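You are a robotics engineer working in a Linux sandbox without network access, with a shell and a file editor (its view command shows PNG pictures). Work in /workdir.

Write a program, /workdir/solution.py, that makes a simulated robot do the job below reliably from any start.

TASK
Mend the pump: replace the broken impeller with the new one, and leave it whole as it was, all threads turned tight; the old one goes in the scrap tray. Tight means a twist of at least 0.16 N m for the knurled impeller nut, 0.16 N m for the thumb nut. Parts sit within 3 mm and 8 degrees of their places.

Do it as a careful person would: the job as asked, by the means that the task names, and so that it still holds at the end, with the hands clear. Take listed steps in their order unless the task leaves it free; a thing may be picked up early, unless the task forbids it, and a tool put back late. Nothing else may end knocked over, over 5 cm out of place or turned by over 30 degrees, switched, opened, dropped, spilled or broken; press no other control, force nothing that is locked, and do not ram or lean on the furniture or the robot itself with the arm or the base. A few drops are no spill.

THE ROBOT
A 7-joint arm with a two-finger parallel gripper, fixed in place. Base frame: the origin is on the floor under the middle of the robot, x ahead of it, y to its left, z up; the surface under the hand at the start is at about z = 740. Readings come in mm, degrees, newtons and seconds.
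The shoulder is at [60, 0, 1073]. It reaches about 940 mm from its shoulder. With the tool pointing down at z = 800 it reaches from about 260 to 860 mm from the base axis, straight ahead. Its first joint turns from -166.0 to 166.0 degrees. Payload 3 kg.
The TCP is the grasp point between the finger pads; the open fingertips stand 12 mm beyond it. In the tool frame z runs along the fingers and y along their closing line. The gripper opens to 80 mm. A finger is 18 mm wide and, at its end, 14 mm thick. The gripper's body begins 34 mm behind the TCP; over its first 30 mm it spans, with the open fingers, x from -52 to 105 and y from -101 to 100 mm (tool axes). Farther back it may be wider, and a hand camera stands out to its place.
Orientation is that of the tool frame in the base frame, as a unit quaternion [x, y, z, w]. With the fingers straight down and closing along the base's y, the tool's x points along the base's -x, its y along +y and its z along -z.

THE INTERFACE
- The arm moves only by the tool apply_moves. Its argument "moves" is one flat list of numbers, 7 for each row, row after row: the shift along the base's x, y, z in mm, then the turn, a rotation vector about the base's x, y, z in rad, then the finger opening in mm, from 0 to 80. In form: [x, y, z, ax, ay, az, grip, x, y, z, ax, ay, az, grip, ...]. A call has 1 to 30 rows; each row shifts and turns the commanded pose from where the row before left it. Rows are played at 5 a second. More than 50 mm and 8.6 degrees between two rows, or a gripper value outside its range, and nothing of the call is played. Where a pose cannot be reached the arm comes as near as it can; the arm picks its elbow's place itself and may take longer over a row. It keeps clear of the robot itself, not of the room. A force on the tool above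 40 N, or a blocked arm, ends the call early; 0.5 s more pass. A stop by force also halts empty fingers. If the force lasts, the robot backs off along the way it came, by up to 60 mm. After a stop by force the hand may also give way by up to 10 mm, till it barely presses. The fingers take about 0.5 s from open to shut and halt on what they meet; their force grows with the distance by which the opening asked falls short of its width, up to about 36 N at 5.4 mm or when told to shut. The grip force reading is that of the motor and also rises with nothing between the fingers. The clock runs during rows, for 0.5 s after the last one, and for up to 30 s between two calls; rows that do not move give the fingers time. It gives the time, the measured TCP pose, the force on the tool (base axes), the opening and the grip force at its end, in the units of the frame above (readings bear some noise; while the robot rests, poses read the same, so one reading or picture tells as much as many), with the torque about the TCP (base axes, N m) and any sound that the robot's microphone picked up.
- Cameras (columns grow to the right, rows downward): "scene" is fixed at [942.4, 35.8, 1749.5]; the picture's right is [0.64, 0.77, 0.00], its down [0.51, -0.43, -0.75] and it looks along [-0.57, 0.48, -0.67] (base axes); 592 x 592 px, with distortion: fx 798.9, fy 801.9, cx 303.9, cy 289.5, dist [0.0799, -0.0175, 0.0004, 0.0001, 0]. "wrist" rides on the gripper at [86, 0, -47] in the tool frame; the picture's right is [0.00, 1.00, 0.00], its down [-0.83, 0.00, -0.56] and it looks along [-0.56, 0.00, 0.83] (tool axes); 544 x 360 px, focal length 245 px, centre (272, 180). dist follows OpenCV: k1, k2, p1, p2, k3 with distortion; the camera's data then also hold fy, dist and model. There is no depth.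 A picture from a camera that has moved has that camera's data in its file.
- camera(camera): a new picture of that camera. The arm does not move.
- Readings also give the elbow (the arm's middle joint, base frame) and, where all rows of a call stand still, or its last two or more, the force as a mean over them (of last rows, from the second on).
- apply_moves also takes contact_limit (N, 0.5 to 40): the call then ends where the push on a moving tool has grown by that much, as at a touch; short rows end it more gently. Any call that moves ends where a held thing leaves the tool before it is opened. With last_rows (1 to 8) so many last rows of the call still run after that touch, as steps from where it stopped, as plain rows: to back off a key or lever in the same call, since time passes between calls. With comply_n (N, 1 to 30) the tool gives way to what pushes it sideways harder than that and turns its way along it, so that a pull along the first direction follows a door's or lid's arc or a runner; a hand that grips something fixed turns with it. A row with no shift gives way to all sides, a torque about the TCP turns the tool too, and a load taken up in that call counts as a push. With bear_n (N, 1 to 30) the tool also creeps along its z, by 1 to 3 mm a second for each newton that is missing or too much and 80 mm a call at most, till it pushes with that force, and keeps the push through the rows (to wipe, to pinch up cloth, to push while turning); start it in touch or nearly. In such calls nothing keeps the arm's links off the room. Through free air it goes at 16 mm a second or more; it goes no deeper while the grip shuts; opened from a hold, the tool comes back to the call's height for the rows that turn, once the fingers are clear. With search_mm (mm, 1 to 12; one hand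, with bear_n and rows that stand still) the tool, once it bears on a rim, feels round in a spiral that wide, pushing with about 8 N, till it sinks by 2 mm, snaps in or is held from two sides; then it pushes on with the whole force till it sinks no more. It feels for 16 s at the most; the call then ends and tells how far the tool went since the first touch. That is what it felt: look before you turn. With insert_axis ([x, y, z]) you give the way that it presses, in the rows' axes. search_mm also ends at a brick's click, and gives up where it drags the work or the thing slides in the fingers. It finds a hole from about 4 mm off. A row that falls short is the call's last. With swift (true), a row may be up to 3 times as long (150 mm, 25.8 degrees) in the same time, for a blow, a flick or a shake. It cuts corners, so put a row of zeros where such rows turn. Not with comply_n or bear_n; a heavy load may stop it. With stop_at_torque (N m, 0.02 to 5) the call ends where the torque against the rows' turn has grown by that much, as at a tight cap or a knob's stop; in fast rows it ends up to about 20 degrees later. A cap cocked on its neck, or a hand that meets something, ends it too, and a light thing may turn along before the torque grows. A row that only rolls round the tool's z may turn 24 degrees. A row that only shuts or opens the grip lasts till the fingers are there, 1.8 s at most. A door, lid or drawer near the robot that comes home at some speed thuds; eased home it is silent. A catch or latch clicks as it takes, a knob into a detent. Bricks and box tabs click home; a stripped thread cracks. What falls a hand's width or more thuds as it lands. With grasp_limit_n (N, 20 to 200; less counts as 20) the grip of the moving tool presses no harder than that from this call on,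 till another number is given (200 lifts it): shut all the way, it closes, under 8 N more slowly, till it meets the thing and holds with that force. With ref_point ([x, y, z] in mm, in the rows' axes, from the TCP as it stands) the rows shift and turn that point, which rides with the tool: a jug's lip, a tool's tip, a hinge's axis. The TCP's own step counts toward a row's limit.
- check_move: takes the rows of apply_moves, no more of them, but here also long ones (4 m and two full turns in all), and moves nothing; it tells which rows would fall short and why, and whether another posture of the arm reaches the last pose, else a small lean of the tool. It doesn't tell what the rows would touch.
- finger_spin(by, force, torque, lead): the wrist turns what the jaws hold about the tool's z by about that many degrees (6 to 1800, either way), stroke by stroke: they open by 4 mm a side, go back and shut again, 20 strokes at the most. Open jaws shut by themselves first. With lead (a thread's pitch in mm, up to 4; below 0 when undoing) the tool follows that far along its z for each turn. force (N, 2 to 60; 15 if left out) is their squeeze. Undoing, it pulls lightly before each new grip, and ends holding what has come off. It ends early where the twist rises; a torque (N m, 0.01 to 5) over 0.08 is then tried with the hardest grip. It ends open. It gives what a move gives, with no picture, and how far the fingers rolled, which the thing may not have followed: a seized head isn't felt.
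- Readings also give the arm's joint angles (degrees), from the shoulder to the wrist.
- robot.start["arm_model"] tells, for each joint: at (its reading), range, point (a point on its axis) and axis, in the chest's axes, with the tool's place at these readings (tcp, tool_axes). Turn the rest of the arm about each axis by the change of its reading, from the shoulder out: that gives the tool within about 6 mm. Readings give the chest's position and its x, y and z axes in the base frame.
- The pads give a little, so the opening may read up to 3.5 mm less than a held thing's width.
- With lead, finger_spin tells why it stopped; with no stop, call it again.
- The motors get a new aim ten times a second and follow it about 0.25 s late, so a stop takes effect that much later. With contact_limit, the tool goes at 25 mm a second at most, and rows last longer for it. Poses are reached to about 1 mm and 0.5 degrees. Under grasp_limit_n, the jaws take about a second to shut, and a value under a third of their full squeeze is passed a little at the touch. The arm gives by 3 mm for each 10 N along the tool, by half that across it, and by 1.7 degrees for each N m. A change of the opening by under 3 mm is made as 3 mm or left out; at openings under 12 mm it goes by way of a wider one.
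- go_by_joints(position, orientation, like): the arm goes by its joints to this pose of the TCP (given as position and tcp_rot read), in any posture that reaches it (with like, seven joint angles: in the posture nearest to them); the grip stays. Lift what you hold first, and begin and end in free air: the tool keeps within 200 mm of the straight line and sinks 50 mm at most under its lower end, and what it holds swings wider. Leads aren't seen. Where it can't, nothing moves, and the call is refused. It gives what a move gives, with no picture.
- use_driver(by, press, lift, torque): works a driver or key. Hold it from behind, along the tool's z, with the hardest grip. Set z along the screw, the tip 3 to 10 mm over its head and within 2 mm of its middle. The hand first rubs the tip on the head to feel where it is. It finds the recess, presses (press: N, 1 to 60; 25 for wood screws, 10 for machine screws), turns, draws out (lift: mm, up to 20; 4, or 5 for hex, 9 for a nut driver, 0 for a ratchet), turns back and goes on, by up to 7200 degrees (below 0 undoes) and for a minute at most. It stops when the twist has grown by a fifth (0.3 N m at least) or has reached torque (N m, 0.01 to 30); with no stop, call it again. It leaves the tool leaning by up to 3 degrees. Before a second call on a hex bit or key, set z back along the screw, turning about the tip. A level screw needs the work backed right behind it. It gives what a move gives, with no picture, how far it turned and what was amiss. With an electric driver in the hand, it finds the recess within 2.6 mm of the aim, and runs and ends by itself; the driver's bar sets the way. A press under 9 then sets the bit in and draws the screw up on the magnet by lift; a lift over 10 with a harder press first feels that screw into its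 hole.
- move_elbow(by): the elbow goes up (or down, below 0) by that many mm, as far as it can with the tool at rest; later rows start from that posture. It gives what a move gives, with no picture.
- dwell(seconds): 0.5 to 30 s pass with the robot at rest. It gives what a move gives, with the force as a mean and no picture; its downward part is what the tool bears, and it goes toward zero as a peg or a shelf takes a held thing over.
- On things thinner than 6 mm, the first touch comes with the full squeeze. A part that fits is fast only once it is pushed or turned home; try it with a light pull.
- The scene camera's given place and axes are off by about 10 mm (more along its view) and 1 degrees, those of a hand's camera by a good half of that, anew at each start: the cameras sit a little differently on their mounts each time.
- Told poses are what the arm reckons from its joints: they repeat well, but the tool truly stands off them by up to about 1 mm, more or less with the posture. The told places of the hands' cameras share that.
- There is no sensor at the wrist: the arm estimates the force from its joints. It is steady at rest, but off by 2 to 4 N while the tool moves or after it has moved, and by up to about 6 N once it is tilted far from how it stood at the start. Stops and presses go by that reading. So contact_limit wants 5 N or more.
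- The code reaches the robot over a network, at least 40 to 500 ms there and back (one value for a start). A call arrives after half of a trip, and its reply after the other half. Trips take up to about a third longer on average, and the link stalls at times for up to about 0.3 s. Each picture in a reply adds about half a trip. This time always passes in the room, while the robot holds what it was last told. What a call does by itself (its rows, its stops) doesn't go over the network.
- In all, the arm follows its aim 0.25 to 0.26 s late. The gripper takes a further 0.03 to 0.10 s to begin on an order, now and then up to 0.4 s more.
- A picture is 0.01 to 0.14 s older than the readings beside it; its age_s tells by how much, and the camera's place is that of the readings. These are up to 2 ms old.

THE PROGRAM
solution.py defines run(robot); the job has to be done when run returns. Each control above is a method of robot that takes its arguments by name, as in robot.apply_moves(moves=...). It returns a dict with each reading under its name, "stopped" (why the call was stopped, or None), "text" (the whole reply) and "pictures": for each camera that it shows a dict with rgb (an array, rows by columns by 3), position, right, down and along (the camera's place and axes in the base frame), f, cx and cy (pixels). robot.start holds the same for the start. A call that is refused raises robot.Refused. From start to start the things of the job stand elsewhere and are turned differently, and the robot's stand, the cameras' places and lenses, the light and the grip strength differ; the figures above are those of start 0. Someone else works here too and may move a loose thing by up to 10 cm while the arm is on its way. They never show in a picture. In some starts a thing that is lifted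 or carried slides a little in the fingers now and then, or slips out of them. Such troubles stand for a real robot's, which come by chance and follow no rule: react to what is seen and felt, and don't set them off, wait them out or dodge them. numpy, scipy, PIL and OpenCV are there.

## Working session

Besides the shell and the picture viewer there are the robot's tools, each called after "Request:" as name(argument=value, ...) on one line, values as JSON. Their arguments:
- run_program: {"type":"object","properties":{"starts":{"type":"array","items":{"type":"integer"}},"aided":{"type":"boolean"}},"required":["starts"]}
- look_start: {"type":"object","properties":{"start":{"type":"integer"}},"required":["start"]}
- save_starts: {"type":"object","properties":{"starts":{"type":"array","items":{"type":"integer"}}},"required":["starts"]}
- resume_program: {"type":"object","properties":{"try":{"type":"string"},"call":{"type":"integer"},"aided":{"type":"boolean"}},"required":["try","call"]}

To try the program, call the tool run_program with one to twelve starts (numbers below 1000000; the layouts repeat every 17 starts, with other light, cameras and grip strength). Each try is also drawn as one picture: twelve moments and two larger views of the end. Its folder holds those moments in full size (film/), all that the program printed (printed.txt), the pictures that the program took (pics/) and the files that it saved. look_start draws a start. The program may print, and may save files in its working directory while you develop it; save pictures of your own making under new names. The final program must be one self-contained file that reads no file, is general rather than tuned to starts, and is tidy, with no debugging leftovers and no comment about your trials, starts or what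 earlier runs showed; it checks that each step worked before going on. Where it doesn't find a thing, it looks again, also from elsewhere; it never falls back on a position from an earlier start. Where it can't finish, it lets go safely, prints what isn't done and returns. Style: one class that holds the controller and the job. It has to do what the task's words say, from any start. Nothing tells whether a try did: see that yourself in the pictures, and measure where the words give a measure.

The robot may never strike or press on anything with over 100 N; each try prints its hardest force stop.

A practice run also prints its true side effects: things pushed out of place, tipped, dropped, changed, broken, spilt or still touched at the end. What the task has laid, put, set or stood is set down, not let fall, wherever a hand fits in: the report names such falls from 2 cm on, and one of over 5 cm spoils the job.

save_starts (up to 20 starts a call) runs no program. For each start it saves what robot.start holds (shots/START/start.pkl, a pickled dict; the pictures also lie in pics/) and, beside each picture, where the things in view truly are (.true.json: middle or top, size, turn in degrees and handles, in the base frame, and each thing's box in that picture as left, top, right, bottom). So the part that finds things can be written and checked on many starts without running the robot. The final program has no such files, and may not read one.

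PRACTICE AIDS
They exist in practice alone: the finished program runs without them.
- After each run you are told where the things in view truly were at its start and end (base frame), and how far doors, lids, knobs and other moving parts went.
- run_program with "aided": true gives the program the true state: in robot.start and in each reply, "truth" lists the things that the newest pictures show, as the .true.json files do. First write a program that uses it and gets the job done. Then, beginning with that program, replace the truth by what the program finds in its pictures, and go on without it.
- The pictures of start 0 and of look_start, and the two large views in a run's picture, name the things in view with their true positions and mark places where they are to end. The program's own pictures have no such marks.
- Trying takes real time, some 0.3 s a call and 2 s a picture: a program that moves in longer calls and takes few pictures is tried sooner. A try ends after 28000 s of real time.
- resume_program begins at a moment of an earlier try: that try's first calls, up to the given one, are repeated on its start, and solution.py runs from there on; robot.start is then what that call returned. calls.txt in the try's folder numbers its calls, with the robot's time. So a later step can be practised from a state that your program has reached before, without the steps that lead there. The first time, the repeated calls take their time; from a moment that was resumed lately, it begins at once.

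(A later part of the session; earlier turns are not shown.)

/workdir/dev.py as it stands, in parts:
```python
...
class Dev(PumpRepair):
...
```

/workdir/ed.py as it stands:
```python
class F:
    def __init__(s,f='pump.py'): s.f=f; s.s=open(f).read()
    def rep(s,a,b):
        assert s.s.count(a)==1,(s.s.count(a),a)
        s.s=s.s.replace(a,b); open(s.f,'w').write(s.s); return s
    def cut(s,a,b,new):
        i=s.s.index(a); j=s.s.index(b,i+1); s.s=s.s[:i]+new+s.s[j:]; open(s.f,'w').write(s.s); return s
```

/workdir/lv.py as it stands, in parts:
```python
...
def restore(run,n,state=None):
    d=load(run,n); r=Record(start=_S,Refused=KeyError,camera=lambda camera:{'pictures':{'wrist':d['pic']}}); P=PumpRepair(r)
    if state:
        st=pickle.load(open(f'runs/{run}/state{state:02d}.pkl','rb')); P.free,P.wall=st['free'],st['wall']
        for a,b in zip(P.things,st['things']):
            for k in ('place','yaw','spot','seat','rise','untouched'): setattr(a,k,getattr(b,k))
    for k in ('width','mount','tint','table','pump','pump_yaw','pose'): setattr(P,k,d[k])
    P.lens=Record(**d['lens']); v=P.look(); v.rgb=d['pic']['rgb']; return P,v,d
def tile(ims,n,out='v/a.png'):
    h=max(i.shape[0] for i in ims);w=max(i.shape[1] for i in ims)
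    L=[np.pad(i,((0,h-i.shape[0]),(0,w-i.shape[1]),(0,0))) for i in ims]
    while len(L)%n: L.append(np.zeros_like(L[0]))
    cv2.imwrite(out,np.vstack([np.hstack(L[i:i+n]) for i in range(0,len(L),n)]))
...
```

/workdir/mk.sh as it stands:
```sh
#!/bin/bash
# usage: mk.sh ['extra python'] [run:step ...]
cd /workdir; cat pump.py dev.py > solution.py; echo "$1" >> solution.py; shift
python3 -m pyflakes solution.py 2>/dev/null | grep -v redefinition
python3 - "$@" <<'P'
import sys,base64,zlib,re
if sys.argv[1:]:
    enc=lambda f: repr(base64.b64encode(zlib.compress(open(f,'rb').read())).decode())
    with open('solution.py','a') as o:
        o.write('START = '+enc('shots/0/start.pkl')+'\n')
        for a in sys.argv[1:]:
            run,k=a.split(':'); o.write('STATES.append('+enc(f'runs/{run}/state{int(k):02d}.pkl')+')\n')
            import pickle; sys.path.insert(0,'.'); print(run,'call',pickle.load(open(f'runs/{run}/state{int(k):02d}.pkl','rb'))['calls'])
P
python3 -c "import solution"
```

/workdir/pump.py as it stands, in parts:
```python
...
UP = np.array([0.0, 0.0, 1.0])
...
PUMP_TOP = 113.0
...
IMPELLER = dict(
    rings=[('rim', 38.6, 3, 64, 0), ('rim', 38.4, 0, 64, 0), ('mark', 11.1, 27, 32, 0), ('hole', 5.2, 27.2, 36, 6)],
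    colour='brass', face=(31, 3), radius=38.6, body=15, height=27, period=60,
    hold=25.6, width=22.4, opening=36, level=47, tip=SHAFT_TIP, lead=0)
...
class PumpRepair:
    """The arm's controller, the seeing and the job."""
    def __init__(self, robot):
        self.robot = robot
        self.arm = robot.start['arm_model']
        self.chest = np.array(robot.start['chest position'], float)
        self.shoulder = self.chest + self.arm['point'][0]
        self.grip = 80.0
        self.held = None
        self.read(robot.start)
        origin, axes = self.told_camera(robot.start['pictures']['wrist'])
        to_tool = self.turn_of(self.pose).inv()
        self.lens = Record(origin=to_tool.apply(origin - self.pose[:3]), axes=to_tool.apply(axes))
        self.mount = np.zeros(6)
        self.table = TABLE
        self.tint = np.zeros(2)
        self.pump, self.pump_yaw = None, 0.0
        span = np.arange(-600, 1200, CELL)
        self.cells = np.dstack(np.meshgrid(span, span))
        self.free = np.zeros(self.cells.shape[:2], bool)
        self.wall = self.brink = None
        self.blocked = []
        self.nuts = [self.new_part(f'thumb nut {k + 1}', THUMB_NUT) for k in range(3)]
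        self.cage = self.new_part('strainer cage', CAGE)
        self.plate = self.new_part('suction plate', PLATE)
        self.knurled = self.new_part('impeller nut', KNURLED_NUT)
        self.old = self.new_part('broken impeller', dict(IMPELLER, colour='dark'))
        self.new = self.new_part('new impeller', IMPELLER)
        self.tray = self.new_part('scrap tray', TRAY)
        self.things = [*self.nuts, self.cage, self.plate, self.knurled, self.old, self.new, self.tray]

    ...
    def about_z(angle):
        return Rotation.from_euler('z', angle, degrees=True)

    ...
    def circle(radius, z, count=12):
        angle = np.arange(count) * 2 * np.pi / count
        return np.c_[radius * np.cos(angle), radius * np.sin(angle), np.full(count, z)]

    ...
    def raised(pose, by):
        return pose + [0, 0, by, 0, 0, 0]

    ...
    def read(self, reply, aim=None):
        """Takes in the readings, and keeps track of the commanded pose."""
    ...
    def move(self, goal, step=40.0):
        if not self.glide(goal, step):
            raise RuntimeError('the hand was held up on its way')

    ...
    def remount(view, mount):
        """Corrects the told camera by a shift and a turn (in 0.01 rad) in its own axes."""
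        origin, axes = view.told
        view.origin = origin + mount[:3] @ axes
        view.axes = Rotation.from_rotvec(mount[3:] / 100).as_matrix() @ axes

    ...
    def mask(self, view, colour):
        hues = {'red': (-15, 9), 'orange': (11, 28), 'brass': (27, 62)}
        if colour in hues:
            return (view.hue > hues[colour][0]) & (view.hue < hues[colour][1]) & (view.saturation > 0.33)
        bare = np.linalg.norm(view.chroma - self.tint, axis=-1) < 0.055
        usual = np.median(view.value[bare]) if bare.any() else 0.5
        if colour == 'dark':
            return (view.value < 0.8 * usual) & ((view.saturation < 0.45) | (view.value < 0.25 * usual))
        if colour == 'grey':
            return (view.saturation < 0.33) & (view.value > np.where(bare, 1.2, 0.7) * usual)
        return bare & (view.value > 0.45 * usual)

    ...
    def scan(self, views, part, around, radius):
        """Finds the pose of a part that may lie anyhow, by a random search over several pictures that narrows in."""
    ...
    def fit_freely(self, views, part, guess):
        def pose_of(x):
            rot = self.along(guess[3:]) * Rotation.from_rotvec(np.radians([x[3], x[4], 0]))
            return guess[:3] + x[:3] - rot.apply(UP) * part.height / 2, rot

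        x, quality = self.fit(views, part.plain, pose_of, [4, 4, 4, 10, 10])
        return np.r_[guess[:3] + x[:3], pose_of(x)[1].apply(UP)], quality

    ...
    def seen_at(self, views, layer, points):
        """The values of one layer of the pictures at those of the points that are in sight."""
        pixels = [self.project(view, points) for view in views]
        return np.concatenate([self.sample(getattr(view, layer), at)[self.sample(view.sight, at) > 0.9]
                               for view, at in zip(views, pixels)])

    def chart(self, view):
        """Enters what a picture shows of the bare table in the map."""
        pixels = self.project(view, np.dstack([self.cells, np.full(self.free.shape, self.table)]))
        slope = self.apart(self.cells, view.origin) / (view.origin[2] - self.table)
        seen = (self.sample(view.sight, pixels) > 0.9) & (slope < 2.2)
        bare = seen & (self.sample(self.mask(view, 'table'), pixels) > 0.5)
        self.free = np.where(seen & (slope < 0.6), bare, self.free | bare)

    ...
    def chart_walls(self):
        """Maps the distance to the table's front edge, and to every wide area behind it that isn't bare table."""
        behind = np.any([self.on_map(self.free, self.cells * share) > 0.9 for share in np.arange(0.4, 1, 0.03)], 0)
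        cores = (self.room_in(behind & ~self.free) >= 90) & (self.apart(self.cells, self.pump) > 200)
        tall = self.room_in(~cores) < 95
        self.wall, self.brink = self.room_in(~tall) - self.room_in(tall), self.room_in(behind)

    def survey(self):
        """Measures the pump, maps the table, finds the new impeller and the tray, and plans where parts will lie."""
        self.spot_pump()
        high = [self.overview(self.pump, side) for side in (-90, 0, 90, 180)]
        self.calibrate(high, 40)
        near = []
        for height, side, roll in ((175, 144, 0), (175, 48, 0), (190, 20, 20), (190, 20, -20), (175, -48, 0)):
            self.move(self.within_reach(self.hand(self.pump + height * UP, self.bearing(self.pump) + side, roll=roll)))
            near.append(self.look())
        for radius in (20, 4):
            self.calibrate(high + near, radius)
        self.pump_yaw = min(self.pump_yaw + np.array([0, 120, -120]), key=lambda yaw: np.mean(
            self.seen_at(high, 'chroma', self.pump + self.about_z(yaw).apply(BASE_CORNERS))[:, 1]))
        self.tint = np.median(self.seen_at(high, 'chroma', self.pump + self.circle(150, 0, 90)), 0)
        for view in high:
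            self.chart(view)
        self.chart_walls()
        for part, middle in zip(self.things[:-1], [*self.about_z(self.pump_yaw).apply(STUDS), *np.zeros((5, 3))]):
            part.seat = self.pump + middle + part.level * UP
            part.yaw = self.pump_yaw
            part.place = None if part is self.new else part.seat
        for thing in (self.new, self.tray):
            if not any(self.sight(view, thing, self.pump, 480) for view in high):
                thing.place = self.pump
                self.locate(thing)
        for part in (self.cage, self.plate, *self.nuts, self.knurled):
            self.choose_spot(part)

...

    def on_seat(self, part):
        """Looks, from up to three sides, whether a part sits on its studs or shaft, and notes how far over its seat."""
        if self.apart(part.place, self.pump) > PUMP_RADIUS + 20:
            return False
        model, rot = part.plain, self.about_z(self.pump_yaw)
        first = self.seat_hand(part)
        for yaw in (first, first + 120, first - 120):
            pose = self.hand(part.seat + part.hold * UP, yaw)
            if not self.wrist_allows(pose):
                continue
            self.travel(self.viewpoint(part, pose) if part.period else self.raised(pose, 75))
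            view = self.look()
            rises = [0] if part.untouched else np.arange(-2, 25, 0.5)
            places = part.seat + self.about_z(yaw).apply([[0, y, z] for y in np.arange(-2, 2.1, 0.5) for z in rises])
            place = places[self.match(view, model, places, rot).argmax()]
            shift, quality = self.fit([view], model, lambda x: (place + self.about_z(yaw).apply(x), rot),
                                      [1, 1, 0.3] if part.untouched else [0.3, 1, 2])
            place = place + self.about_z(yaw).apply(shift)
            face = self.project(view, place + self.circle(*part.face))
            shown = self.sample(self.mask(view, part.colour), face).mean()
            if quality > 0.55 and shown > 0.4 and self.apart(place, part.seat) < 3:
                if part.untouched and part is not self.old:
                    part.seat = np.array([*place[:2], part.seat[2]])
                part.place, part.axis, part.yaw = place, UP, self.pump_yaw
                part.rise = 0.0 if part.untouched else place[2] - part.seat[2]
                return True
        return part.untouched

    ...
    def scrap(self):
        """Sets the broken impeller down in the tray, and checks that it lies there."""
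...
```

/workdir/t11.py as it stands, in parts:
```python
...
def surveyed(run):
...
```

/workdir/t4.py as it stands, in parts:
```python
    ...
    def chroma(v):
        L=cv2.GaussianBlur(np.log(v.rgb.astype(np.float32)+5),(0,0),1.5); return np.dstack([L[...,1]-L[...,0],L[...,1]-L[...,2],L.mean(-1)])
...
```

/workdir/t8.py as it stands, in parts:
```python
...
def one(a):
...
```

View /workdir/v/a.png

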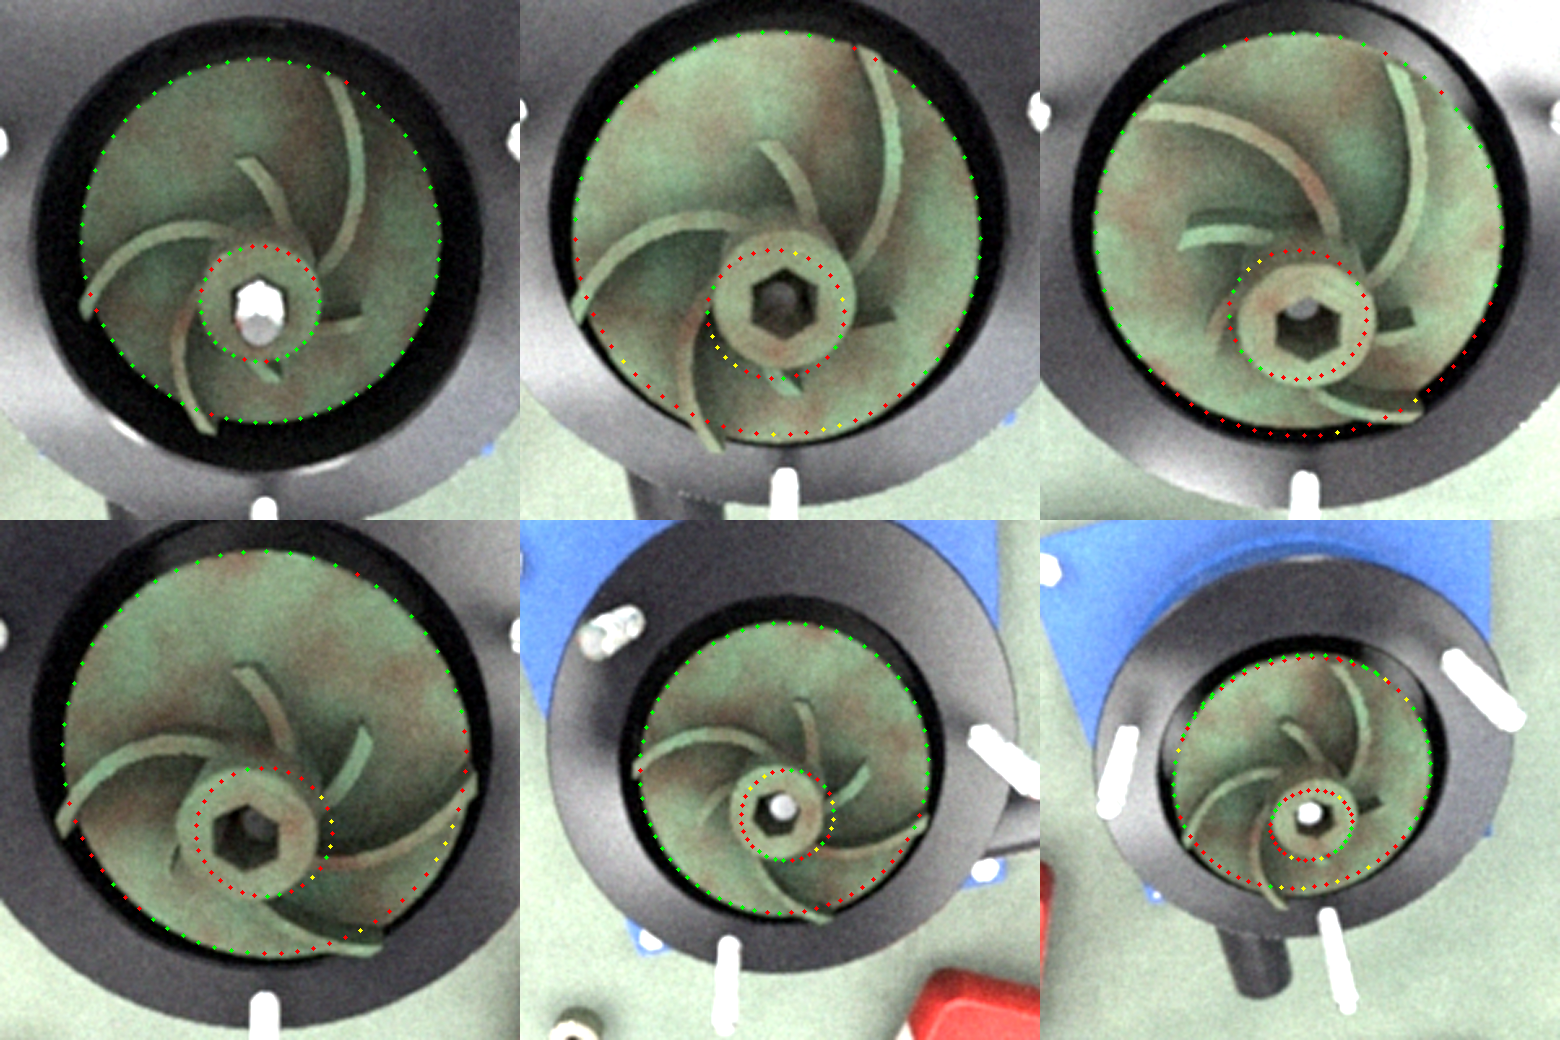

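```bash
cd /workdir && python3 - <<'E'
from ed import F
f=F('pump.py')
f.rep("dict(IMPELLER, colour='dark')","dict(IMPELLER, colour='worn')")
f.rep("""        self.tint = np.zeros(2)
""","""        self.tint, self.black = np.zeros(2), np.zeros(2)
""")
f.rep("""        if colour == 'dark':
            return (view.value < 0.8 * usual) & ((view.saturation < 0.45) | (view.value < 0.25 * usual))
""","""        if colour in ('dark', 'worn'):
            dark = (view.value < 0.8 * usual) & ((view.saturation < 0.45) | (view.value < 0.25 * usual))
            return dark if colour == 'dark' else dark & (view.chroma[..., 1] > self.black[1] + 0.09)
""")
f.rep("""        for view in high:
            self.chart(view)
        self.chart_walls()
""","""        self.black = np.median(self.seen_at(high, 'chroma', self.pump + self.circle(10, PUMP_TOP - 1)), 0)
        for view in high:
            self.chart(view)
        self.chart_walls()
""")
f.rep("""            place = place + self.about_z(yaw).apply(shift)
            face =""","""            place = place + self.about_z(yaw).apply(shift)
            if quality <= 0.55 and part in (self.old, self.new) and not part.untouched:
                place, quality = self.fit_leaning(view, part, place)
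            face =""")
f.rep("""    def on_seat(self, part):
""","""    def fit_leaning(self, view, part, place):
        \"\"\"Fits an impeller that hangs a little askew on its shaft; gives the place under its middle and the quality.\"\"\"
        half = part.height / 2 * UP
        guess, quality = self.fit_freely([view], part, np.r_[place + half, UP])
        return guess[:3] - half, quality * (quality > 0.7 and guess[5] > np.cos(np.radians(12)))

    def on_seat(self, part):
""")
f.rep("part in (self.old, self.new) and not part.untouched","part.period == IMPELLER['period'] and not part.untouched")
E
grep -n "colour" pump.py; cat lv.py; cat t8.py
```

```text
46:# face: a circle (radius, height) on which its colour shows. period: the turn after which it looks the same.
51:    colour='orange', face=(8.5, 14), radius=12.2, body=14, height=14, period=0,
55:    colour='grey', face=(8, 14), radius=11.1, body=14, height=14, period=0,
59:    colour='dark', face=(56, 28), radius=64, body=28, height=43, period=120,
64:    colour='grey', face=(56, 4), radius=64, body=4, height=19, period=120,
68:    colour='brass', face=(31, 3), radius=38.6, body=15, height=27, period=60,
72:    colour='red', face=(52, 30), radius=86, body=30, height=30, period=90, hold=30, level=0)
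102:        self.old = self.new_part('broken impeller', dict(IMPELLER, colour='worn'))
375:    def mask(self, view, colour):
377:        if colour in hues:
378:            return (view.hue > hues[colour][0]) & (view.hue < hues[colour][1]) & (view.saturation > 0.33)
381:        if colour in ('dark', 'worn'):
383:            return dark if colour == 'dark' else dark & (view.chroma[..., 1] > self.black[1] + 0.09)
384:        if colour == 'grey':
495:        share = self.sample(self.mask(view, part.colour) * view.sight, faces).mean(1)
510:        """Scores guesses [middle, axis]: the part's colour within and not around it, and, if sharp, its edges."""
536:        masks = [np.maximum(self.mask(view, part.colour), mirroring * self.mask(view, 'table')) for view in views]
562:            colour = self.likeness(views, masks, part, guess[None], False)[0]
563:            return quality + 0.5 * colour if quality > 0.5 and colour > 0.15 else 0, guess
758:                if other is not thing and other.place is not None and other.colour == thing.colour:
834:            shown = self.sample(self.mask(view, part.colour), face).mean()
import pickle,sys,cv2,numpy as np
from pump import *
def load(run,n):
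    d=pickle.load(open(f'runs/{run}/L{int(n):03d}.pkl','rb')); d['pic']['rgb']=cv2.imdecode(d['pic']['rgb'],1)[...,::-1].copy(); return d
_S=pickle.load(open('shots/0/start.pkl','rb'))
def restore(run,n,state=None):
    d=load(run,n); r=Record(start=_S,Refused=KeyError,camera=lambda camera:{'pictures':{'wrist':d['pic']}}); P=PumpRepair(r)
    if state:
        st=pickle.load(open(f'runs/{run}/state{state:02d}.pkl','rb')); P.free,P.wall=st['free'],st['wall']
        for a,b in zip(P.things,st['things']):
            for k in ('place','yaw','spot','seat','rise','untouched'): setattr(a,k,getattr(b,k))
    for k in ('width','mount','tint','table','pump','pump_yaw','pose'): setattr(P,k,d[k])
    P.lens=Record(**d['lens']); v=P.look(); v.rgb=d['pic']['rgb']; return P,v,d
def tile(ims,n,out='v/a.png'):
    h=max(i.shape[0] for i in ims);w=max(i.shape[1] for i in ims)
    L=[np.pad(i,((0,h-i.shape[0]),(0,w-i.shape[1]),(0,0))) for i in ims]
    while len(L)%n: L.append(np.zeros_like(L[0]))
    cv2.imwrite(out,np.vstack([np.hstack(L[i:i+n]) for i in range(0,len(L),n)]))
if __name__=='__main__':
    ims=[]
    for a in sys.argv[3:]:
        run,ns=a.split(':')
        for n in ns.split(','):
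            P,v,d=restore(run,n); im=v.rgb[...,::-1].copy(); cs,_=cv2.findContours((v.sight>0).astype(np.uint8),cv2.RETR_LIST,cv2.CHAIN_APPROX_SIMPLE); cv2.drawContours(im,cs,-1,(255,0,255),1)
            im=cv2.resize(im,None,fx=float(sys.argv[2]),fy=float(sys.argv[2]),interpolation=cv2.INTER_CUBIC); cv2.putText(im,f'{run} {n}',(5,16),0,.5,(0,255,255),1); ims.append(im)
    tile(ims,int(sys.argv[1]))
from lv import *
import sys,time,glob,re
from multiprocessing import Pool
import pump
def setup(run,L,name):
    log=open(f'runs/{run}/log.txt').read()
    i=log.index('LOOK %d '%L); k=int(re.findall(r'STEP (\d+)',log[:i])[-1])
    P,v,d=restore(run,L,k); views=[]; truths=[]
    st=pickle.load(open(f'runs/{run}/state{k:02d}.pkl','rb')); P.brink=st['brink']
    for j in range(4):
        Q,v,d=restore(run,L+j); views.append(v); truths+=d['truth']
    part=[t for t in P.things if t.name==name][0]
    key={'impeller nut':'knurled'}.get(name,name.rstrip(' 123'))
    ts=[t for t in truths if key in t['name'] and t.get('centre')]
    m=re.findall(r'>look_round .* (\[.*\]) (\d+) \d+',log[:i])[-1]
    return P,part,views,ts,np.array(eval(m[0])),int(m[1])
def one(a):
    P,part,views,ts,around,radius=setup(*a); rec=[]
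    base=P.fit_freely
    def ff(v,p,g):
        r=base(v,p,g); rec.append(r); return r
    P.fit_freely=ff; lk=P.likeness; cols=[]
    def like(v,m,p,g,s):
        r=lk(v,m,p,g,s)
        if len(g)==1: cols.append(r[0])
        return r
    P.likeness=like
    t0=time.time(); ok=P.scan(views,part,around,radius)
    out=[(min([np.linalg.norm(g[:3]-t['centre']) for t in ts] or [999]),q,c,g[2]-P.table) for (g,q),c in zip(rec[1::2],cols)]
    out.sort(key=lambda o:-o[1]-0.3*o[2])
    return '%s %s '%(a,ok)+' | '.join('e%.0f q%.2f c%.2f z%.0f'%o for o in out[:3])+' %.0fs'%(time.time()-t0)
if __name__=='__main__':
    C=[('040_start1',L,'impeller nut') for L in (74,78,82,86,90,94,106,114,398,418,446)]+[('040_start4',L,'impeller nut') for L in (66,74,78,82)]+[('040_start6',L,'impeller nut') for L in (66,107,111,115,152,156)]
    with Pool(2) as p:
        for r in p.map(one,C,1): print(r)
```

```bash
cd /workdir && cat > t14.py <<'E'
from t11 import *
P,files,view=surveyed('055_start122'); print(P.tint,P.black)
for t in P.things[:6]: t.place=t.spot
part=P.old; part.untouched=False
V=lambda n,w=36:view(f'runs/055_start122/pics/{n}_wrist.png',w)
views={n:V(n) for n in (335,338,341,343,345,347,349)}
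for n in (335,338,341):
    P.look=lambda: views[n]; part.place=part.seat
    print(n,P.on_seat(part),part.place-part.seat,part.rise)
part.place=part.seat
vs=[views[n] for n in (343,345,347,349)]
print(P.scan(vs,part,P.pump,200),part.place-part.seat,part.axis)
ims=[]
for v in views.values():
    im=v.rgb[...,::-1].copy(); im[P.mask(v,'worn'),0]=255; ims.append(im)
tile(ims[1:],3)
E
python3 t14.py; grep -l "SCAN broken" runs/0[3-5]*/log.txt | wc -l; grep -h "SCAN broken" runs/0[3-5]*/log.txt | wc -l
```

```text
[0.0852237  0.10170639] [ 0.0061137 -0.0109509]
335 True [-0.19736828 -1.16431377 19.70747656] 19.707476556371148
338 False [0. 0. 0.] 19.707476556371148
341 True [-0.59684521 -0.86042851 19.7218043 ] 19.721804302505348
True [ 0.32337457  0.09578311 19.00697151] [-0.04326518 -0.08309193  0.99560226]
7
27
```

View /workdir/v/a.png

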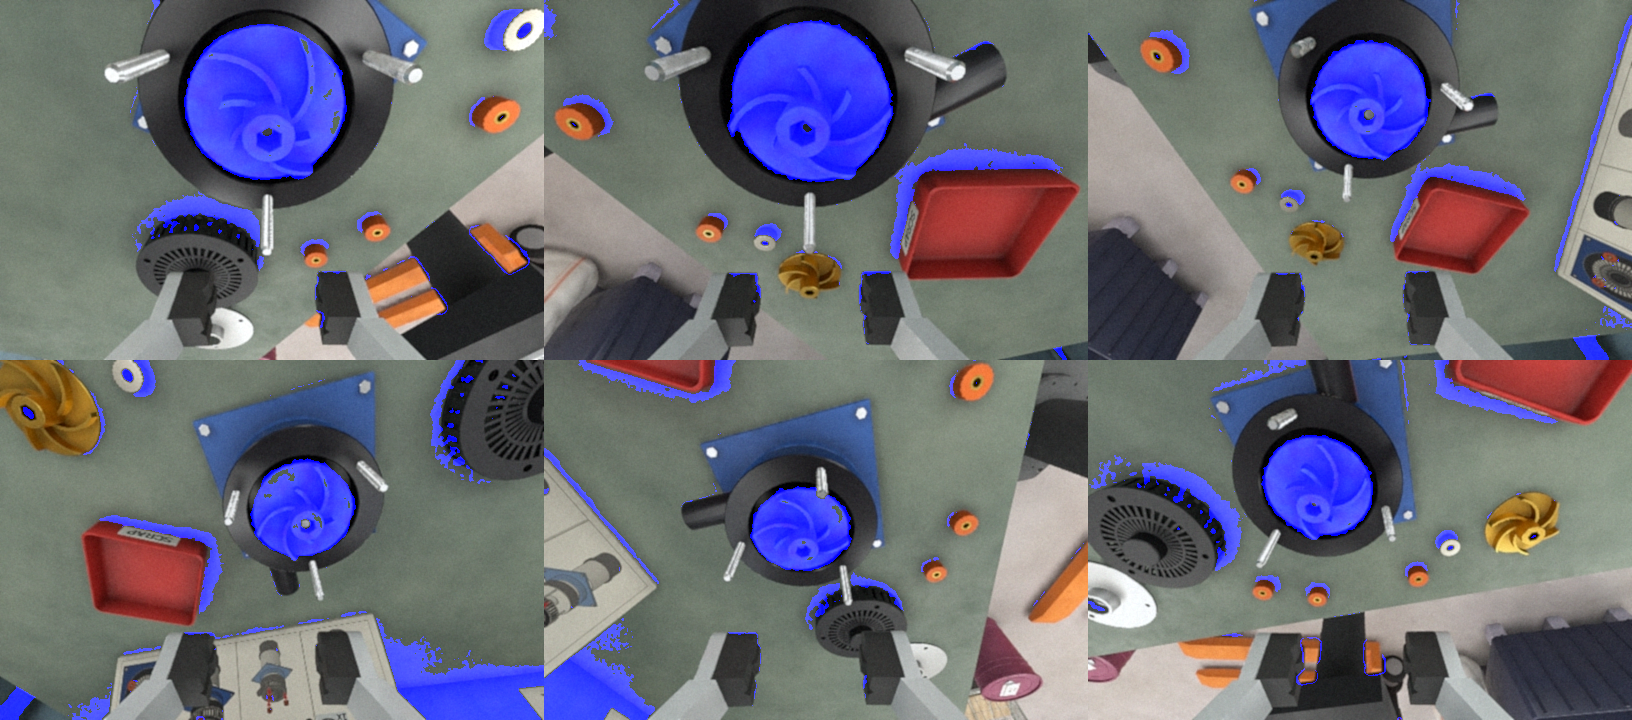

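```bash
cd /workdir && grep -H "SCAN broken" runs/0[3-5]*/log.txt | cut -c1-150; cat > t15.py <<'E'
import t8
from t8 import *
old_setup=t8.setup
def setup(run,L,name):
    P,part,views,ts,around,radius=old_setup(run,L,name)
    vs=[restore(run,n)[1] for n in (2,3,4,5)]
    for w in vs: P.remount(w,P.mount)
    P.black=np.median(P.seen_at(vs,'chroma',P.pump+P.circle(10,112)),0)
    return P,part,views,ts,around,radius
t8.setup=setup
def safe(a):
    try: return t8.one(a)
    except Exception as e: return f'{a} {e!r}'
if __name__=='__main__':
    C=[]
    for f in sorted(glob.glob('runs/0[3-5]*/log.txt')):
        for m in re.finditer(r'SCAN broken impeller L(\d+) (\w+)',open(f).read()): C.append((f.split('/')[1],int(m[1]),'broken impeller'))
    with Pool(2) as p:
        for r in p.imap(safe,C,1): print(r,flush=True)
E
timeout 560 python3 t15.py
```

```text
runs/040_start4/log.txt:      SCAN broken impeller L98 True r217 z29 tilt24 | true err [-1.0, -0.9, -0.3] tilt 25 [333.6, 789.1, 756.4] [-0.4, -0.0, 0
runs/040_start4/log.txt:      SCAN broken impeller L102 True r218 z28 tilt24 | true err [-0.4, -0.4, -1.0] tilt 25 [334.1, 789.6, 755.7] [-0.4, -0.0, 
runs/040_start4/log.txt:        SCAN broken impeller L106 True r218 z28 tilt25 | true err [-0.5, -0.2, -0.9] tilt 25 [334.2, 789.8, 755.9] [-0.4, -0.0
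runs/040_start4/log.txt:      SCAN broken impeller L110 True r219 z27 tilt23 | true err [0.4, -0.3, -1.1] tilt 23 [332.5, 792.7, 754.4] [-0.4, 0.0, 0.
runs/040_start4/log.txt:        SCAN broken impeller L114 True r219 z27 tilt22 | true err [0.5, -0.2, -1.0] tilt 23 [332.6, 792.7, 754.6] [-0.4, 0.0, 
runs/040_start4/log.txt:      SCAN broken impeller L118 True r219 z13 tilt0 | true err [-0.2, -0.5, 0.0] tilt 0 [330.8, 787.5, 739.5] [-0.0, -0.0, 1.0
runs/040_start4/log.txt:        SCAN broken impeller L122 True r219 z14 tilt0 | true err [-0.0, -0.6, 0.2] tilt 0 [331.0, 787.5, 739.7] [-0.0, -0.0, 1
runs/040_start6/log.txt:      SCAN broken impeller L121 True r126 z13 tilt0 | true err [0.1, 0.8, 0.8] tilt 0 [176.0, 613.8, 740.3] [0.0, -0.0, 1.0] t
runs/041_start1/log.txt:      SCAN broken impeller L70 True r159 z18 tilt154 | true [] [149.7, 589.2, 769.4] [0.4, -0.2, -0.9] t 10.47
runs/041_start15/log.txt:      SCAN broken impeller L74 False r115 z14 tilt0 | true err [-122.0, 0.2, -0.8] tilt 180 [260.0, 697.2, 739.7] [0.0, 0.0, 
runs/041_start15/log.txt:      SCAN broken impeller L78 False r115 z14 tilt0 | true err [-122.0, 0.2, -0.8] tilt 180 [260.0, 697.2, 739.7] [0.0, 0.0, 
runs/041_start15/log.txt:      SCAN broken impeller L82 True r234 z14 tilt179 | true err [-1.0, -0.9, -0.2] tilt 180 [380.7, 696.1, 767.3] [0.0, 0.0, 
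runs/041_start3/log.txt:      SCAN broken impeller L92 True r150 z14 tilt179 | true [] [311.6, 815.8, 768.1] [-0.0, -0.0, -1.0] t 5.94
runs/041_start3/log.txt:      SCAN broken impeller L96 True r150 z14 tilt180 | true [] [311.5, 815.6, 767.8] [-0.0, 0.0, -1.0] t 5.81
runs/041_start3/log.txt:      SCAN broken impeller L100 True r150 z14 tilt179 | true [] [311.4, 815.6, 767.8] [-0.0, 0.0, -1.0] t 5.80
runs/041_start3/log.txt:      SCAN broken impeller L104 True r150 z14 tilt180 | true err [-0.0, -0.1, 0.2] tilt 180 [311.0, 815.8, 767.7] [-0.0, 0.0, 
runs/041_start3/log.txt:      SCAN broken impeller L108 True r150 z14 tilt180 | true err [0.2, -0.2, 0.2] tilt 180 [311.1, 815.8, 767.7] [0.0, -0.0, -
runs/041_start3/log.txt:      SCAN broken impeller L112 True r150 z14 tilt179 | true err [0.0, -0.1, -0.1] tilt 180 [311.1, 815.8, 767.4] [-0.0, 0.0, 
runs/041_start3/log.txt:      SCAN broken impeller L116 True r150 z14 tilt180 | true err [0.1, -0.1, -0.1] tilt 180 [311.1, 815.8, 767.4] [-0.0, 0.0, 
runs/041_start3/log.txt:      SCAN broken impeller L120 True r150 z14 tilt180 | true err [0.1, -0.1, -0.1] tilt 180 [311.1, 815.8, 767.4] [-0.0, 0.0, 
runs/041_start3/log.txt:      SCAN broken impeller L124 True r150 z14 tilt180 | true err [0.1, -0.1, 0.1] tilt 180 [311.1, 815.8, 767.6] [0.0, 0.0, -1
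runs/041_start7/log.txt:      SCAN broken impeller L66 False r105 z14 tilt0 | true [] [255.8, 719.8, 739.2] [0.0, 0.0, 1.0] t 5.30
runs/041_start7/log.txt:      SCAN broken impeller L70 True r124 z30 tilt26 | true [] [279.4, 727.6, 757.2] [-0.4, 0.1, 0.9] t 5.20
runs/041_start7/log.txt:      SCAN broken impeller L74 True r124 z29 tilt26 | true [] [279.9, 727.0, 756.5] [-0.4, 0.1, 0.9] t 7.14
runs/041_start9/log.txt:      SCAN broken impeller L65 True r206 z16 tilt169 | true err [-0.4, -0.8, -0.7] tilt 168 [592.1, 161.6, 768.5] [-0.2, -0.0,
runs/041_start9/log.txt:      SCAN broken impeller L69 True r206 z16 tilt170 | true err [-0.4, -0.9, -0.6] tilt 168 [591.9, 161.4, 768.7] [-0.2, -0.0,
runs/041_start9/log.txt:      SCAN broken impeller L73 True r374 z18 tilt0 | true err [-1.1, -0.0, 0.4] tilt 0 [726.0, 55.9, 743.9] [-0.0, 0.0, 1.0] t
('040_start4', 98, 'broken impeller') True e1 q0.82 c0.69 z29 | e1 q0.82 c0.69 z29 | e1 q0.82 c0.69 z29 7s
('040_start4', 102, 'broken impeller') True e1 q0.78 c0.73 z28 | e14 q0.39 c0.80 z29 | e8 q0.42 c0.66 z27 7s
('040_start4', 106, 'broken impeller') True e1 q0.75 c0.71 z28 | e1 q0.75 c0.71 z28 | e14 q0.37 c0.69 z27 7s
('040_start4', 110, 'broken impeller') True e1 q0.73 c0.69 z27 | e25 q0.41 c0.65 z32 | e21 q0.36 c0.77 z32 8s
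('040_start4', 114, 'broken impeller') True e1 q0.77 c0.68 z27 | e1 q0.77 c0.68 z27 | e1 q0.77 c0.68 z27 7s
('040_start4', 118, 'broken impeller') True e1 q0.77 c0.64 z13 | e1 q0.77 c0.64 z13 | e1 q0.77 c0.64 z13 7s
('040_start4', 122, 'broken impeller') True e1 q0.78 c0.66 z14 | e26 q0.39 c0.75 z28 | e31 q0.42 c0.60 z35 7s
('040_start6', 121, 'broken impeller') True e1 q0.79 c0.62 z13 | e1 q0.79 c0.62 z13 | e1 q0.79 c0.62 z13 7s
('041_start1', 70, 'broken impeller') True e999 q0.63 c0.52 z39 | e999 q0.29 c0.67 z59 | e999 q0.27 c0.64 z50 7s
('041_start15', 74, 'broken impeller') False e18 q0.40 c0.62 z32 | e18 q0.40 c0.62 z32 | e34 q0.28 c0.73 z34 7s
('041_start15', 78, 'broken impeller') False e18 q0.36 c0.53 z30 | e37 q0.25 c0.56 z29 | e52 q0.27 c0.47 z40 7s
('041_start15', 82, 'broken impeller') False e24 q0.30 c0.68 z37 | e31 q0.27 c0.73 z41 | e27 q0.21 c0.70 z34 7s
('041_start3', 92, 'broken impeller') True e999 q0.65 c0.57 z38 | e999 q0.64 c0.57 z38 | e999 q0.30 c0.64 z42 7s
('041_start3', 96, 'broken impeller') False e999 q0.33 c0.68 z42 | e999 q0.35 c0.37 z49 | e999 q0.26 c0.57 z38 7s
('041_start3', 100, 'broken impeller') True e999 q0.60 c0.55 z38 | e999 q0.30 c0.59 z39 | e999 q0.29 c0.53 z32 7s
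('041_start3', 104, 'broken impeller') True e24 q0.62 c0.53 z38 | e25 q0.36 c0.63 z36 | e19 q0.28 c0.60 z28 7s
('041_start3', 108, 'broken impeller') True e24 q0.63 c0.51 z38 | e31 q0.31 c0.64 z41 | e66 q0.33 c0.38 z55 7s
('041_start3', 112, 'broken impeller') True e24 q0.59 c0.44 z38 | e37 q0.30 c0.61 z45 | e59 q0.26 c0.58 z52 7s
('041_start3', 116, 'broken impeller') True e24 q0.62 c0.44 z38 | e37 q0.28 c0.61 z45 | e30 q0.29 c0.45 z37 8s
('041_start3', 120, 'broken impeller') True e24 q0.61 c0.42 z38 | e33 q0.28 c0.63 z42 | e26 q0.29 c0.51 z28 8s
('041_start3', 124, 'broken impeller') True e24 q0.60 c0.42 z38 | e26 q0.28 c0.47 z28 | e35 q0.27 c0.47 z42 7s
('041_start7', 66, 'broken impeller') True e999 q0.80 c0.56 z29 | e999 q0.80 c0.56 z29 | e999 q0.33 c0.72 z41 7s
('041_start7', 70, 'broken impeller') True e999 q0.74 c0.66 z30 | e999 q0.39 c0.75 z46 | e999 q0.38 c0.75 z42 8s
('041_start7', 74, 'broken impeller') True e999 q0.82 c0.50 z29 | e999 q0.45 c0.66 z43 | e999 q0.36 c0.65 z49 8s
('041_start9', 65, 'broken impeller') True e23 q0.60 c0.69 z39 | e23 q0.60 c0.69 z39 | e15 q0.29 c0.75 z30 7s
('041_start9', 69, 'broken impeller') True e23 q0.57 c0.81 z40 | e23 q0.57 c0.81 z40 | e23 q0.57 c0.81 z40 7s
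('041_start9', 73, 'broken impeller') True e1 q0.93 c0.99 z18 | e1 q0.92 c0.99 z18 | e1 q0.92 c0.99 z18 8s
```

```bash
cd /workdir && cat > t16.py <<'E'
import t15,t8
from t8 import *
def safe(a):
    col=a[3]
    def setup(run,L,name):
        r=t15.setup(run,L,name); r[1].colour=col; return r
    t8.setup=setup
    return col+' '+t8.one(a[:3])
if __name__=='__main__':
    C=[(r,L,'broken impeller',c) for r,Ls in (('041_start15',(74,78,82)),('041_start3',(92,96,100)),('041_start7',(66,))) for L in Ls for c in ('dark','worn')]
    with Pool(2) as p:
        for r in p.imap(safe,C,1): print(r,flush=True)
    ims=[]
    for r,L in (('041_start15',82),('041_start3',96)):
        P,part,views,*_=t15.setup(r,L,'broken impeller')
        for v in views[:3]:
            im=v.rgb[...,::-1].copy(); im[P.mask(v,'worn'),0]=255; ims.append(im)
    tile(ims,3)
E
timeout 560 python3 t16.py
```

```text
dark ('041_start15', 74, 'broken impeller') False e18 q0.41 c0.62 z32 | e207 q0.39 c0.41 z100 | e207 q0.36 c0.51 z102 7s
worn ('041_start15', 74, 'broken impeller') False e18 q0.40 c0.62 z32 | e18 q0.40 c0.62 z32 | e34 q0.28 c0.73 z34 7s
dark ('041_start15', 78, 'broken impeller') False e19 q0.36 c0.55 z31 | e284 q0.36 c0.53 z91 | e278 q0.34 c0.56 z94 8s
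worn ('041_start15', 78, 'broken impeller') False e18 q0.36 c0.53 z30 | e37 q0.25 c0.56 z29 | e52 q0.27 c0.47 z40 8s
dark ('041_start15', 82, 'broken impeller') True e24 q0.57 c0.63 z38 | e31 q0.27 c0.73 z41 | e29 q0.23 c0.72 z35 7s
worn ('041_start15', 82, 'broken impeller') False e24 q0.30 c0.68 z37 | e31 q0.27 c0.73 z41 | e27 q0.21 c0.70 z34 7s
dark ('041_start3', 92, 'broken impeller') True e999 q0.65 c0.56 z38 | e999 q0.35 c0.47 z107 | e999 q0.33 c0.46 z57 8s
worn ('041_start3', 92, 'broken impeller') True e999 q0.65 c0.57 z38 | e999 q0.64 c0.57 z38 | e999 q0.30 c0.64 z42 8s
dark ('041_start3', 96, 'broken impeller') True e999 q0.62 c0.54 z38 | e999 q0.32 c0.63 z40 | e999 q0.34 c0.47 z82 7s
worn ('041_start3', 96, 'broken impeller') False e999 q0.33 c0.68 z42 | e999 q0.35 c0.37 z49 | e999 q0.26 c0.57 z38 7s
dark ('041_start3', 100, 'broken impeller') True e999 q0.61 c0.53 z38 | e999 q0.30 c0.59 z39 | e999 q0.34 c0.38 z111 8s
worn ('041_start3', 100, 'broken impeller') True e999 q0.60 c0.55 z38 | e999 q0.30 c0.59 z39 | e999 q0.29 c0.53 z32 8s
dark ('041_start7', 66, 'broken impeller') False e999 q0.50 c0.57 z43 | e999 q0.41 c0.42 z102 | e999 q0.31 c0.63 z39 7s
worn ('041_start7', 66, 'broken impeller') True e999 q0.80 c0.56 z29 | e999 q0.80 c0.56 z29 | e999 q0.33 c0.72 z41 7s
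```

View /workdir/v/a.png

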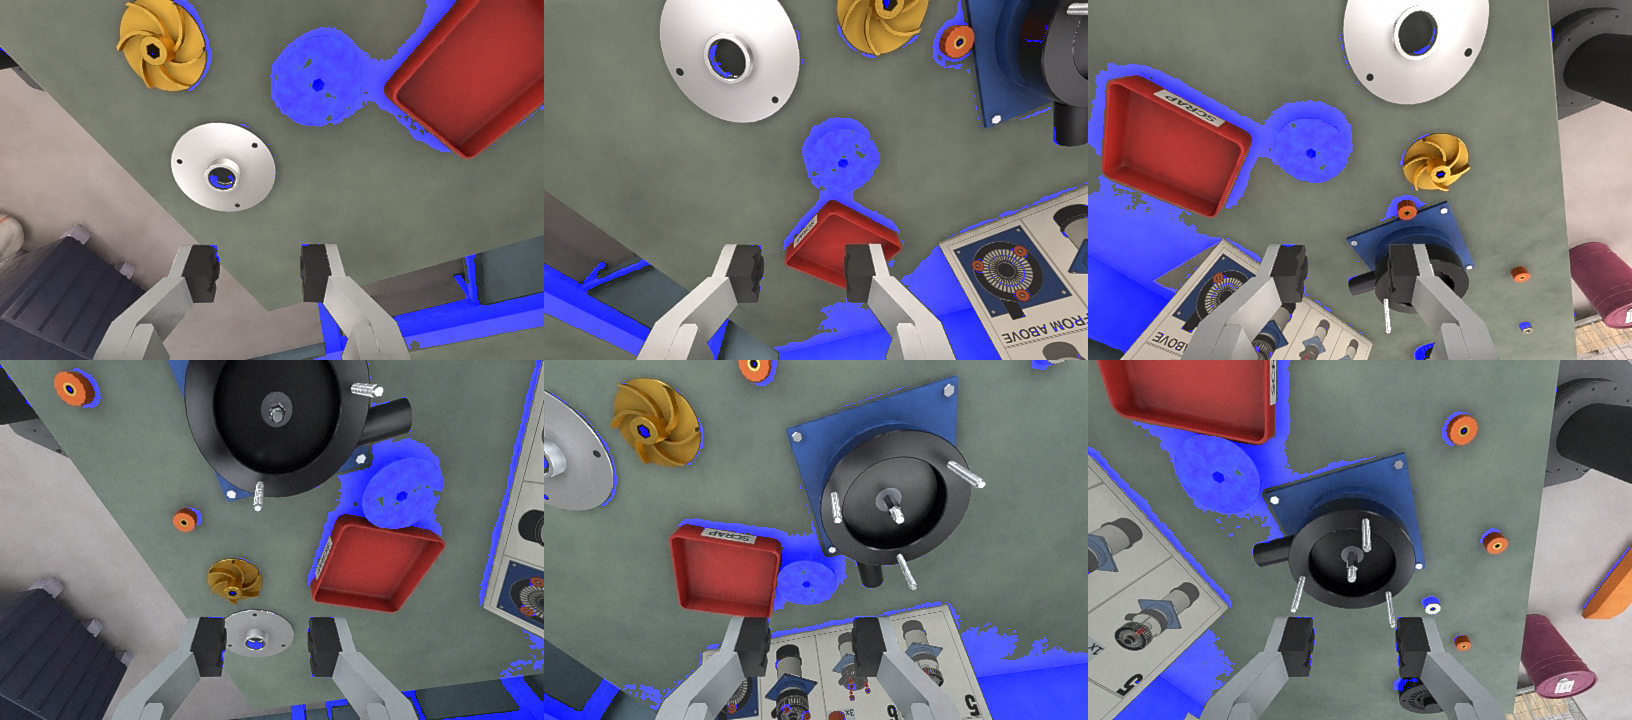

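```bash
cd /workdir && ./mk.sh && awk 'length>120' pump.py; python3 -m pyflakes pump.py
```

```text
python3.13: No module named pyflakes
```

Request:
run_program(starts=[122], aided=true)

```text
start 122: the program ran to its end; ended at 1504 s after 663 calls; force stops 0; side effects: none; picture: runs/056_start122/film.png
truly, at the start (base frame, mm): new impeller middle [393.0, 600.0, 753.0], turned 91.0 degrees; suction plate middle [200.0, 715.0, 815.0], turned 0.0 degrees; strainer cage middle [200.0, 715.0, 831.0], turned 0.0 degrees; thumb nut middle [200.0, 769.0, 845.0], turned 0.0 degrees; thumb nut middle [153.0, 688.0, 845.0], turned 0.0 degrees; thumb nut middle [247.0, 688.0, 845.0], turned 0.0 degrees; scrap top [396.0, 786.0, 744.0], turned -29.0 degrees
truly, at the end (base frame, mm): suction plate middle [200.0, 715.0, 815.0], turned 0.0 degrees; strainer cage middle [200.0, 715.0, 831.0], turned 0.0 degrees; thumb nut middle [200.0, 769.0, 845.0], turned 124.0 degrees; thumb nut middle [153.0, 688.0, 845.0], turned 95.0 degrees; thumb nut middle [247.0, 688.0, 845.0], turned 94.0 degrees; broken impeller middle [392.0, 774.0, 757.0], turned 146.0 degrees; scrap top [396.0, 786.0, 744.0], turned -29.0 degrees; scrap tray middle [396.0, 786.0, 755.0], turned -29.0 degrees; leaflet middle [335.0, 1036.0, 873.0], turned 1.0 degrees
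550 slid impeller nut [-0.8, 0.0, 16.8, 0.0]
922 TROUBLE the fingers missed the thumb nut 3
Trying again: the fingers missed the thumb nut 3.
944 SCAN thumb nut 3 L64 True r161 z7 tilt1 | true err [-0.0, 0.6, -0.5] tilt 0
The pump is mended, and the broken impeller lies in the scrap tray.
t 1503.9 pics 81 calls 663
```

```bash
cd /workdir && cat > drop2.py <<'E'
def staged_scrap(self):
    if getattr(self, 'dropped', 0) < 3:
        self.dropped = getattr(self, 'dropped', 0) + 1
        part = self.held
        z = part.seat[2] + part.hold + (24, 32, 45)[self.dropped - 1]
        self.move(self.raised(self.aim, z - self.aim[2]) + [0.8, -0.6, 0, 0, 0, 0], 6)
        self.robot.apply_moves(moves=[0, 0, 2, 0, 0, 0, 36]); self.grip = 36
        reply = self.robot.dwell(seconds=1.5); print('DROP', part.name)
        try: self.read(dict(reply, gripper_width=0.0))
        finally: self.width = reply['gripper_width']
    return PumpRepair.scrap(self)
Dev.scrap = staged_scrap
STOP_AFTER = 8
E
./mk.sh "$(cat drop2.py)" 056_start122:7
```

```text
056_start122 call 262
```

Request:
resume_program(try="056_start122", call=262, aided=true)

```text
start 122: the program ran to its end; ended at 743 s after 96 calls; force stops 0; side effects: none; picture: runs/057_start122/film.png
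truly, at the start (base frame, mm): new impeller middle [393.0, 600.0, 753.0], turned 91.0 degrees; suction plate middle [200.0, 715.0, 815.0], turned 0.0 degrees; strainer cage middle [200.0, 715.0, 831.0], turned 0.0 degrees; thumb nut middle [200.0, 769.0, 845.0], turned 0.0 degrees; thumb nut middle [153.0, 688.0, 845.0], turned 0.0 degrees; thumb nut middle [247.0, 688.0, 845.0], turned 0.0 degrees; scrap top [396.0, 786.0, 744.0], turned -29.0 degrees
truly, at the end (base frame, mm): new impeller middle [393.0, 600.0, 753.0], turned 91.0 degrees; suction plate middle [-150.0, 615.0, 749.0], turned 0.0 degrees; strainer cage middle [-1.0, 686.0, 761.0], turned 0.0 degrees; knurled impeller nut middle [310.0, 595.0, 747.0], turned 106.0 degrees; thumb nut middle [70.0, 580.0, 747.0], turned 82.0 degrees; thumb nut middle [136.0, 550.0, 747.0], turned 21.0 degrees; thumb nut middle [270.0, 555.0, 747.0], turned 83.0 degrees; broken impeller middle [386.0, 771.0, 757.0], turned 127.0 degrees; scrap top [396.0, 786.0, 744.0], turned -29.0 degrees; scrap tray middle [396.0, 786.0, 755.0], turned -29.0 degrees; leaflet middle [335.0, 1036.0, 873.0], turned 1.0 degrees
DROP broken impeller
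613 TROUBLE the broken impeller slipped out of the fingers
Trying again: the broken impeller slipped out of the fingers.
DROP broken impeller
647 TROUBLE the broken impeller slipped out of the fingers
Trying again: the broken impeller slipped out of the fingers.
DROP broken impeller
681 TROUBLE the broken impeller slipped out of the fingers
Trying again: the broken impeller slipped out of the fingers.
719 slid broken impeller [-1.1, 0.0, 28.8, -1.0]
The pump is mended, and the broken impeller lies in the scrap tray.
t 742.5 pics 51 calls 358
```

```bash
cd /workdir && grep -n "seat broken\|SCAN\|>pull\|TROUBLE" runs/057_start122/log.txt | cut -c1-200; cp pump.py pump_v6.py; cp pump.py solution.py; python3 -c "import solution"; sed -n 806,850p solution.py
```

```text
5:  seat broken impeller True ([0.1, -0.1, 0.2] 0.83) d [0.1, 0.1, 0.2] truth [200.0, 715.0, 786.5] yaw 0.0 tilt 0 err [0.4, 0.1, 0.7]
6:  >pull_impeller
29:TROUBLE RuntimeError('the broken impeller slipped out of the fingers')
37:  seat broken impeller True ([-0.2, 0.7, 0.2] 0.55) d [-0.2, -0.2, 18.7] truth [201.0, 715.0, 804.5] yaw 0.0 tilt 4 err [-0.9, -0.1, 1.2]
38:  >pull_impeller
53:TROUBLE RuntimeError('the broken impeller slipped out of the fingers')
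61:  seat broken impeller True ([1.8, -0.5, 0.2, 0.0, 4.9] 0.86) d [0.4, -0.5, 20.1] truth [201.0, 715.0, 805.5] yaw 0.0 tilt 5 err [-0.3, -0.4, 1.5]
62:  >pull_impeller
77:TROUBLE RuntimeError('the broken impeller slipped out of the fingers')
85:  seat broken impeller True ([-0.5, 0.4, 1.0] 0.63) d [-0.4, -0.5, 18.0] truth [200.0, 715.0, 803.5] yaw 0.0 tilt 3 err [-0.1, -0.4, 1.5]
86:  >pull_impeller

    def fit_leaning(self, view, part, place):
        """Fits an impeller that hangs a little askew on its shaft; gives the place under its middle and the quality."""
        half = part.height / 2 * UP
        guess, quality = self.fit_freely([view], part, np.r_[place + half, UP])
        return guess[:3] - half, quality * (quality > 0.7 and guess[5] > np.cos(np.radians(12)))

    def on_seat(self, part):
        """Looks, from up to three sides, whether a part sits on its studs or shaft, and notes how far over its seat."""
        if self.apart(part.place, self.pump) > PUMP_RADIUS + 20:
            return False
        model, rot = part.plain, self.about_z(self.pump_yaw)
        first = self.seat_hand(part)
        for yaw in (first, first + 120, first - 120):
            pose = self.hand(part.seat + part.hold * UP, yaw)
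            if not self.wrist_allows(pose):
                continue
            self.travel(self.viewpoint(part, pose) if part.period else self.raised(pose, 75))
            view = self.look()
            rises = [0] if part.untouched else np.arange(-2, 25, 0.5)
            places = part.seat + self.about_z(yaw).apply([[0, y, z] for y in np.arange(-2, 2.1, 0.5) for z in rises])
            place = places[self.match(view, model, places, rot).argmax()]
            shift, quality = self.fit([view], model, lambda x: (place + self.about_z(yaw).apply(x), rot),
                                      [1, 1, 0.3] if part.untouched else [0.3, 1, 2])
            place = place + self.about_z(yaw).apply(shift)
            if quality <= 0.55 and part.period == IMPELLER['period'] and not part.untouched:
                place, quality = self.fit_leaning(view, part, place)
            face = self.project(view, place + self.circle(*part.face))
            shown = self.sample(self.mask(view, part.colour), face).mean()
            if quality > 0.55 and shown > 0.4 and self.apart(place, part.seat) < 3:
                if part.untouched and part is not self.old:
                    part.seat = np.array([*place[:2], part.seat[2]])
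                part.place, part.axis, part.yaw = place, UP, self.pump_yaw
                part.rise = 0.0 if part.untouched else place[2] - part.seat[2]
                return True
        return part.untouched

    # ---- Gripping and carrying

    def gaps(self, points, part):
        """The gaps from a set of points to the walls, the pump's base, other things (as posts) and the tray's rim."""
        turn = self.about_z(self.pump_yaw)
        posts = [(*self.pump, PUMP_RADIUS, PUMP_TOP if self.held else 60), (*self.pump, 5, SHAFT_TIP)]
        posts += [(*self.pump + stud, 5, STUD_TIP) for stud in turn.apply(STUDS)]
        posts += [(*self.pump + bolt, 5, 10) for bolt in turn.apply(BASE_BOLTS)]
```

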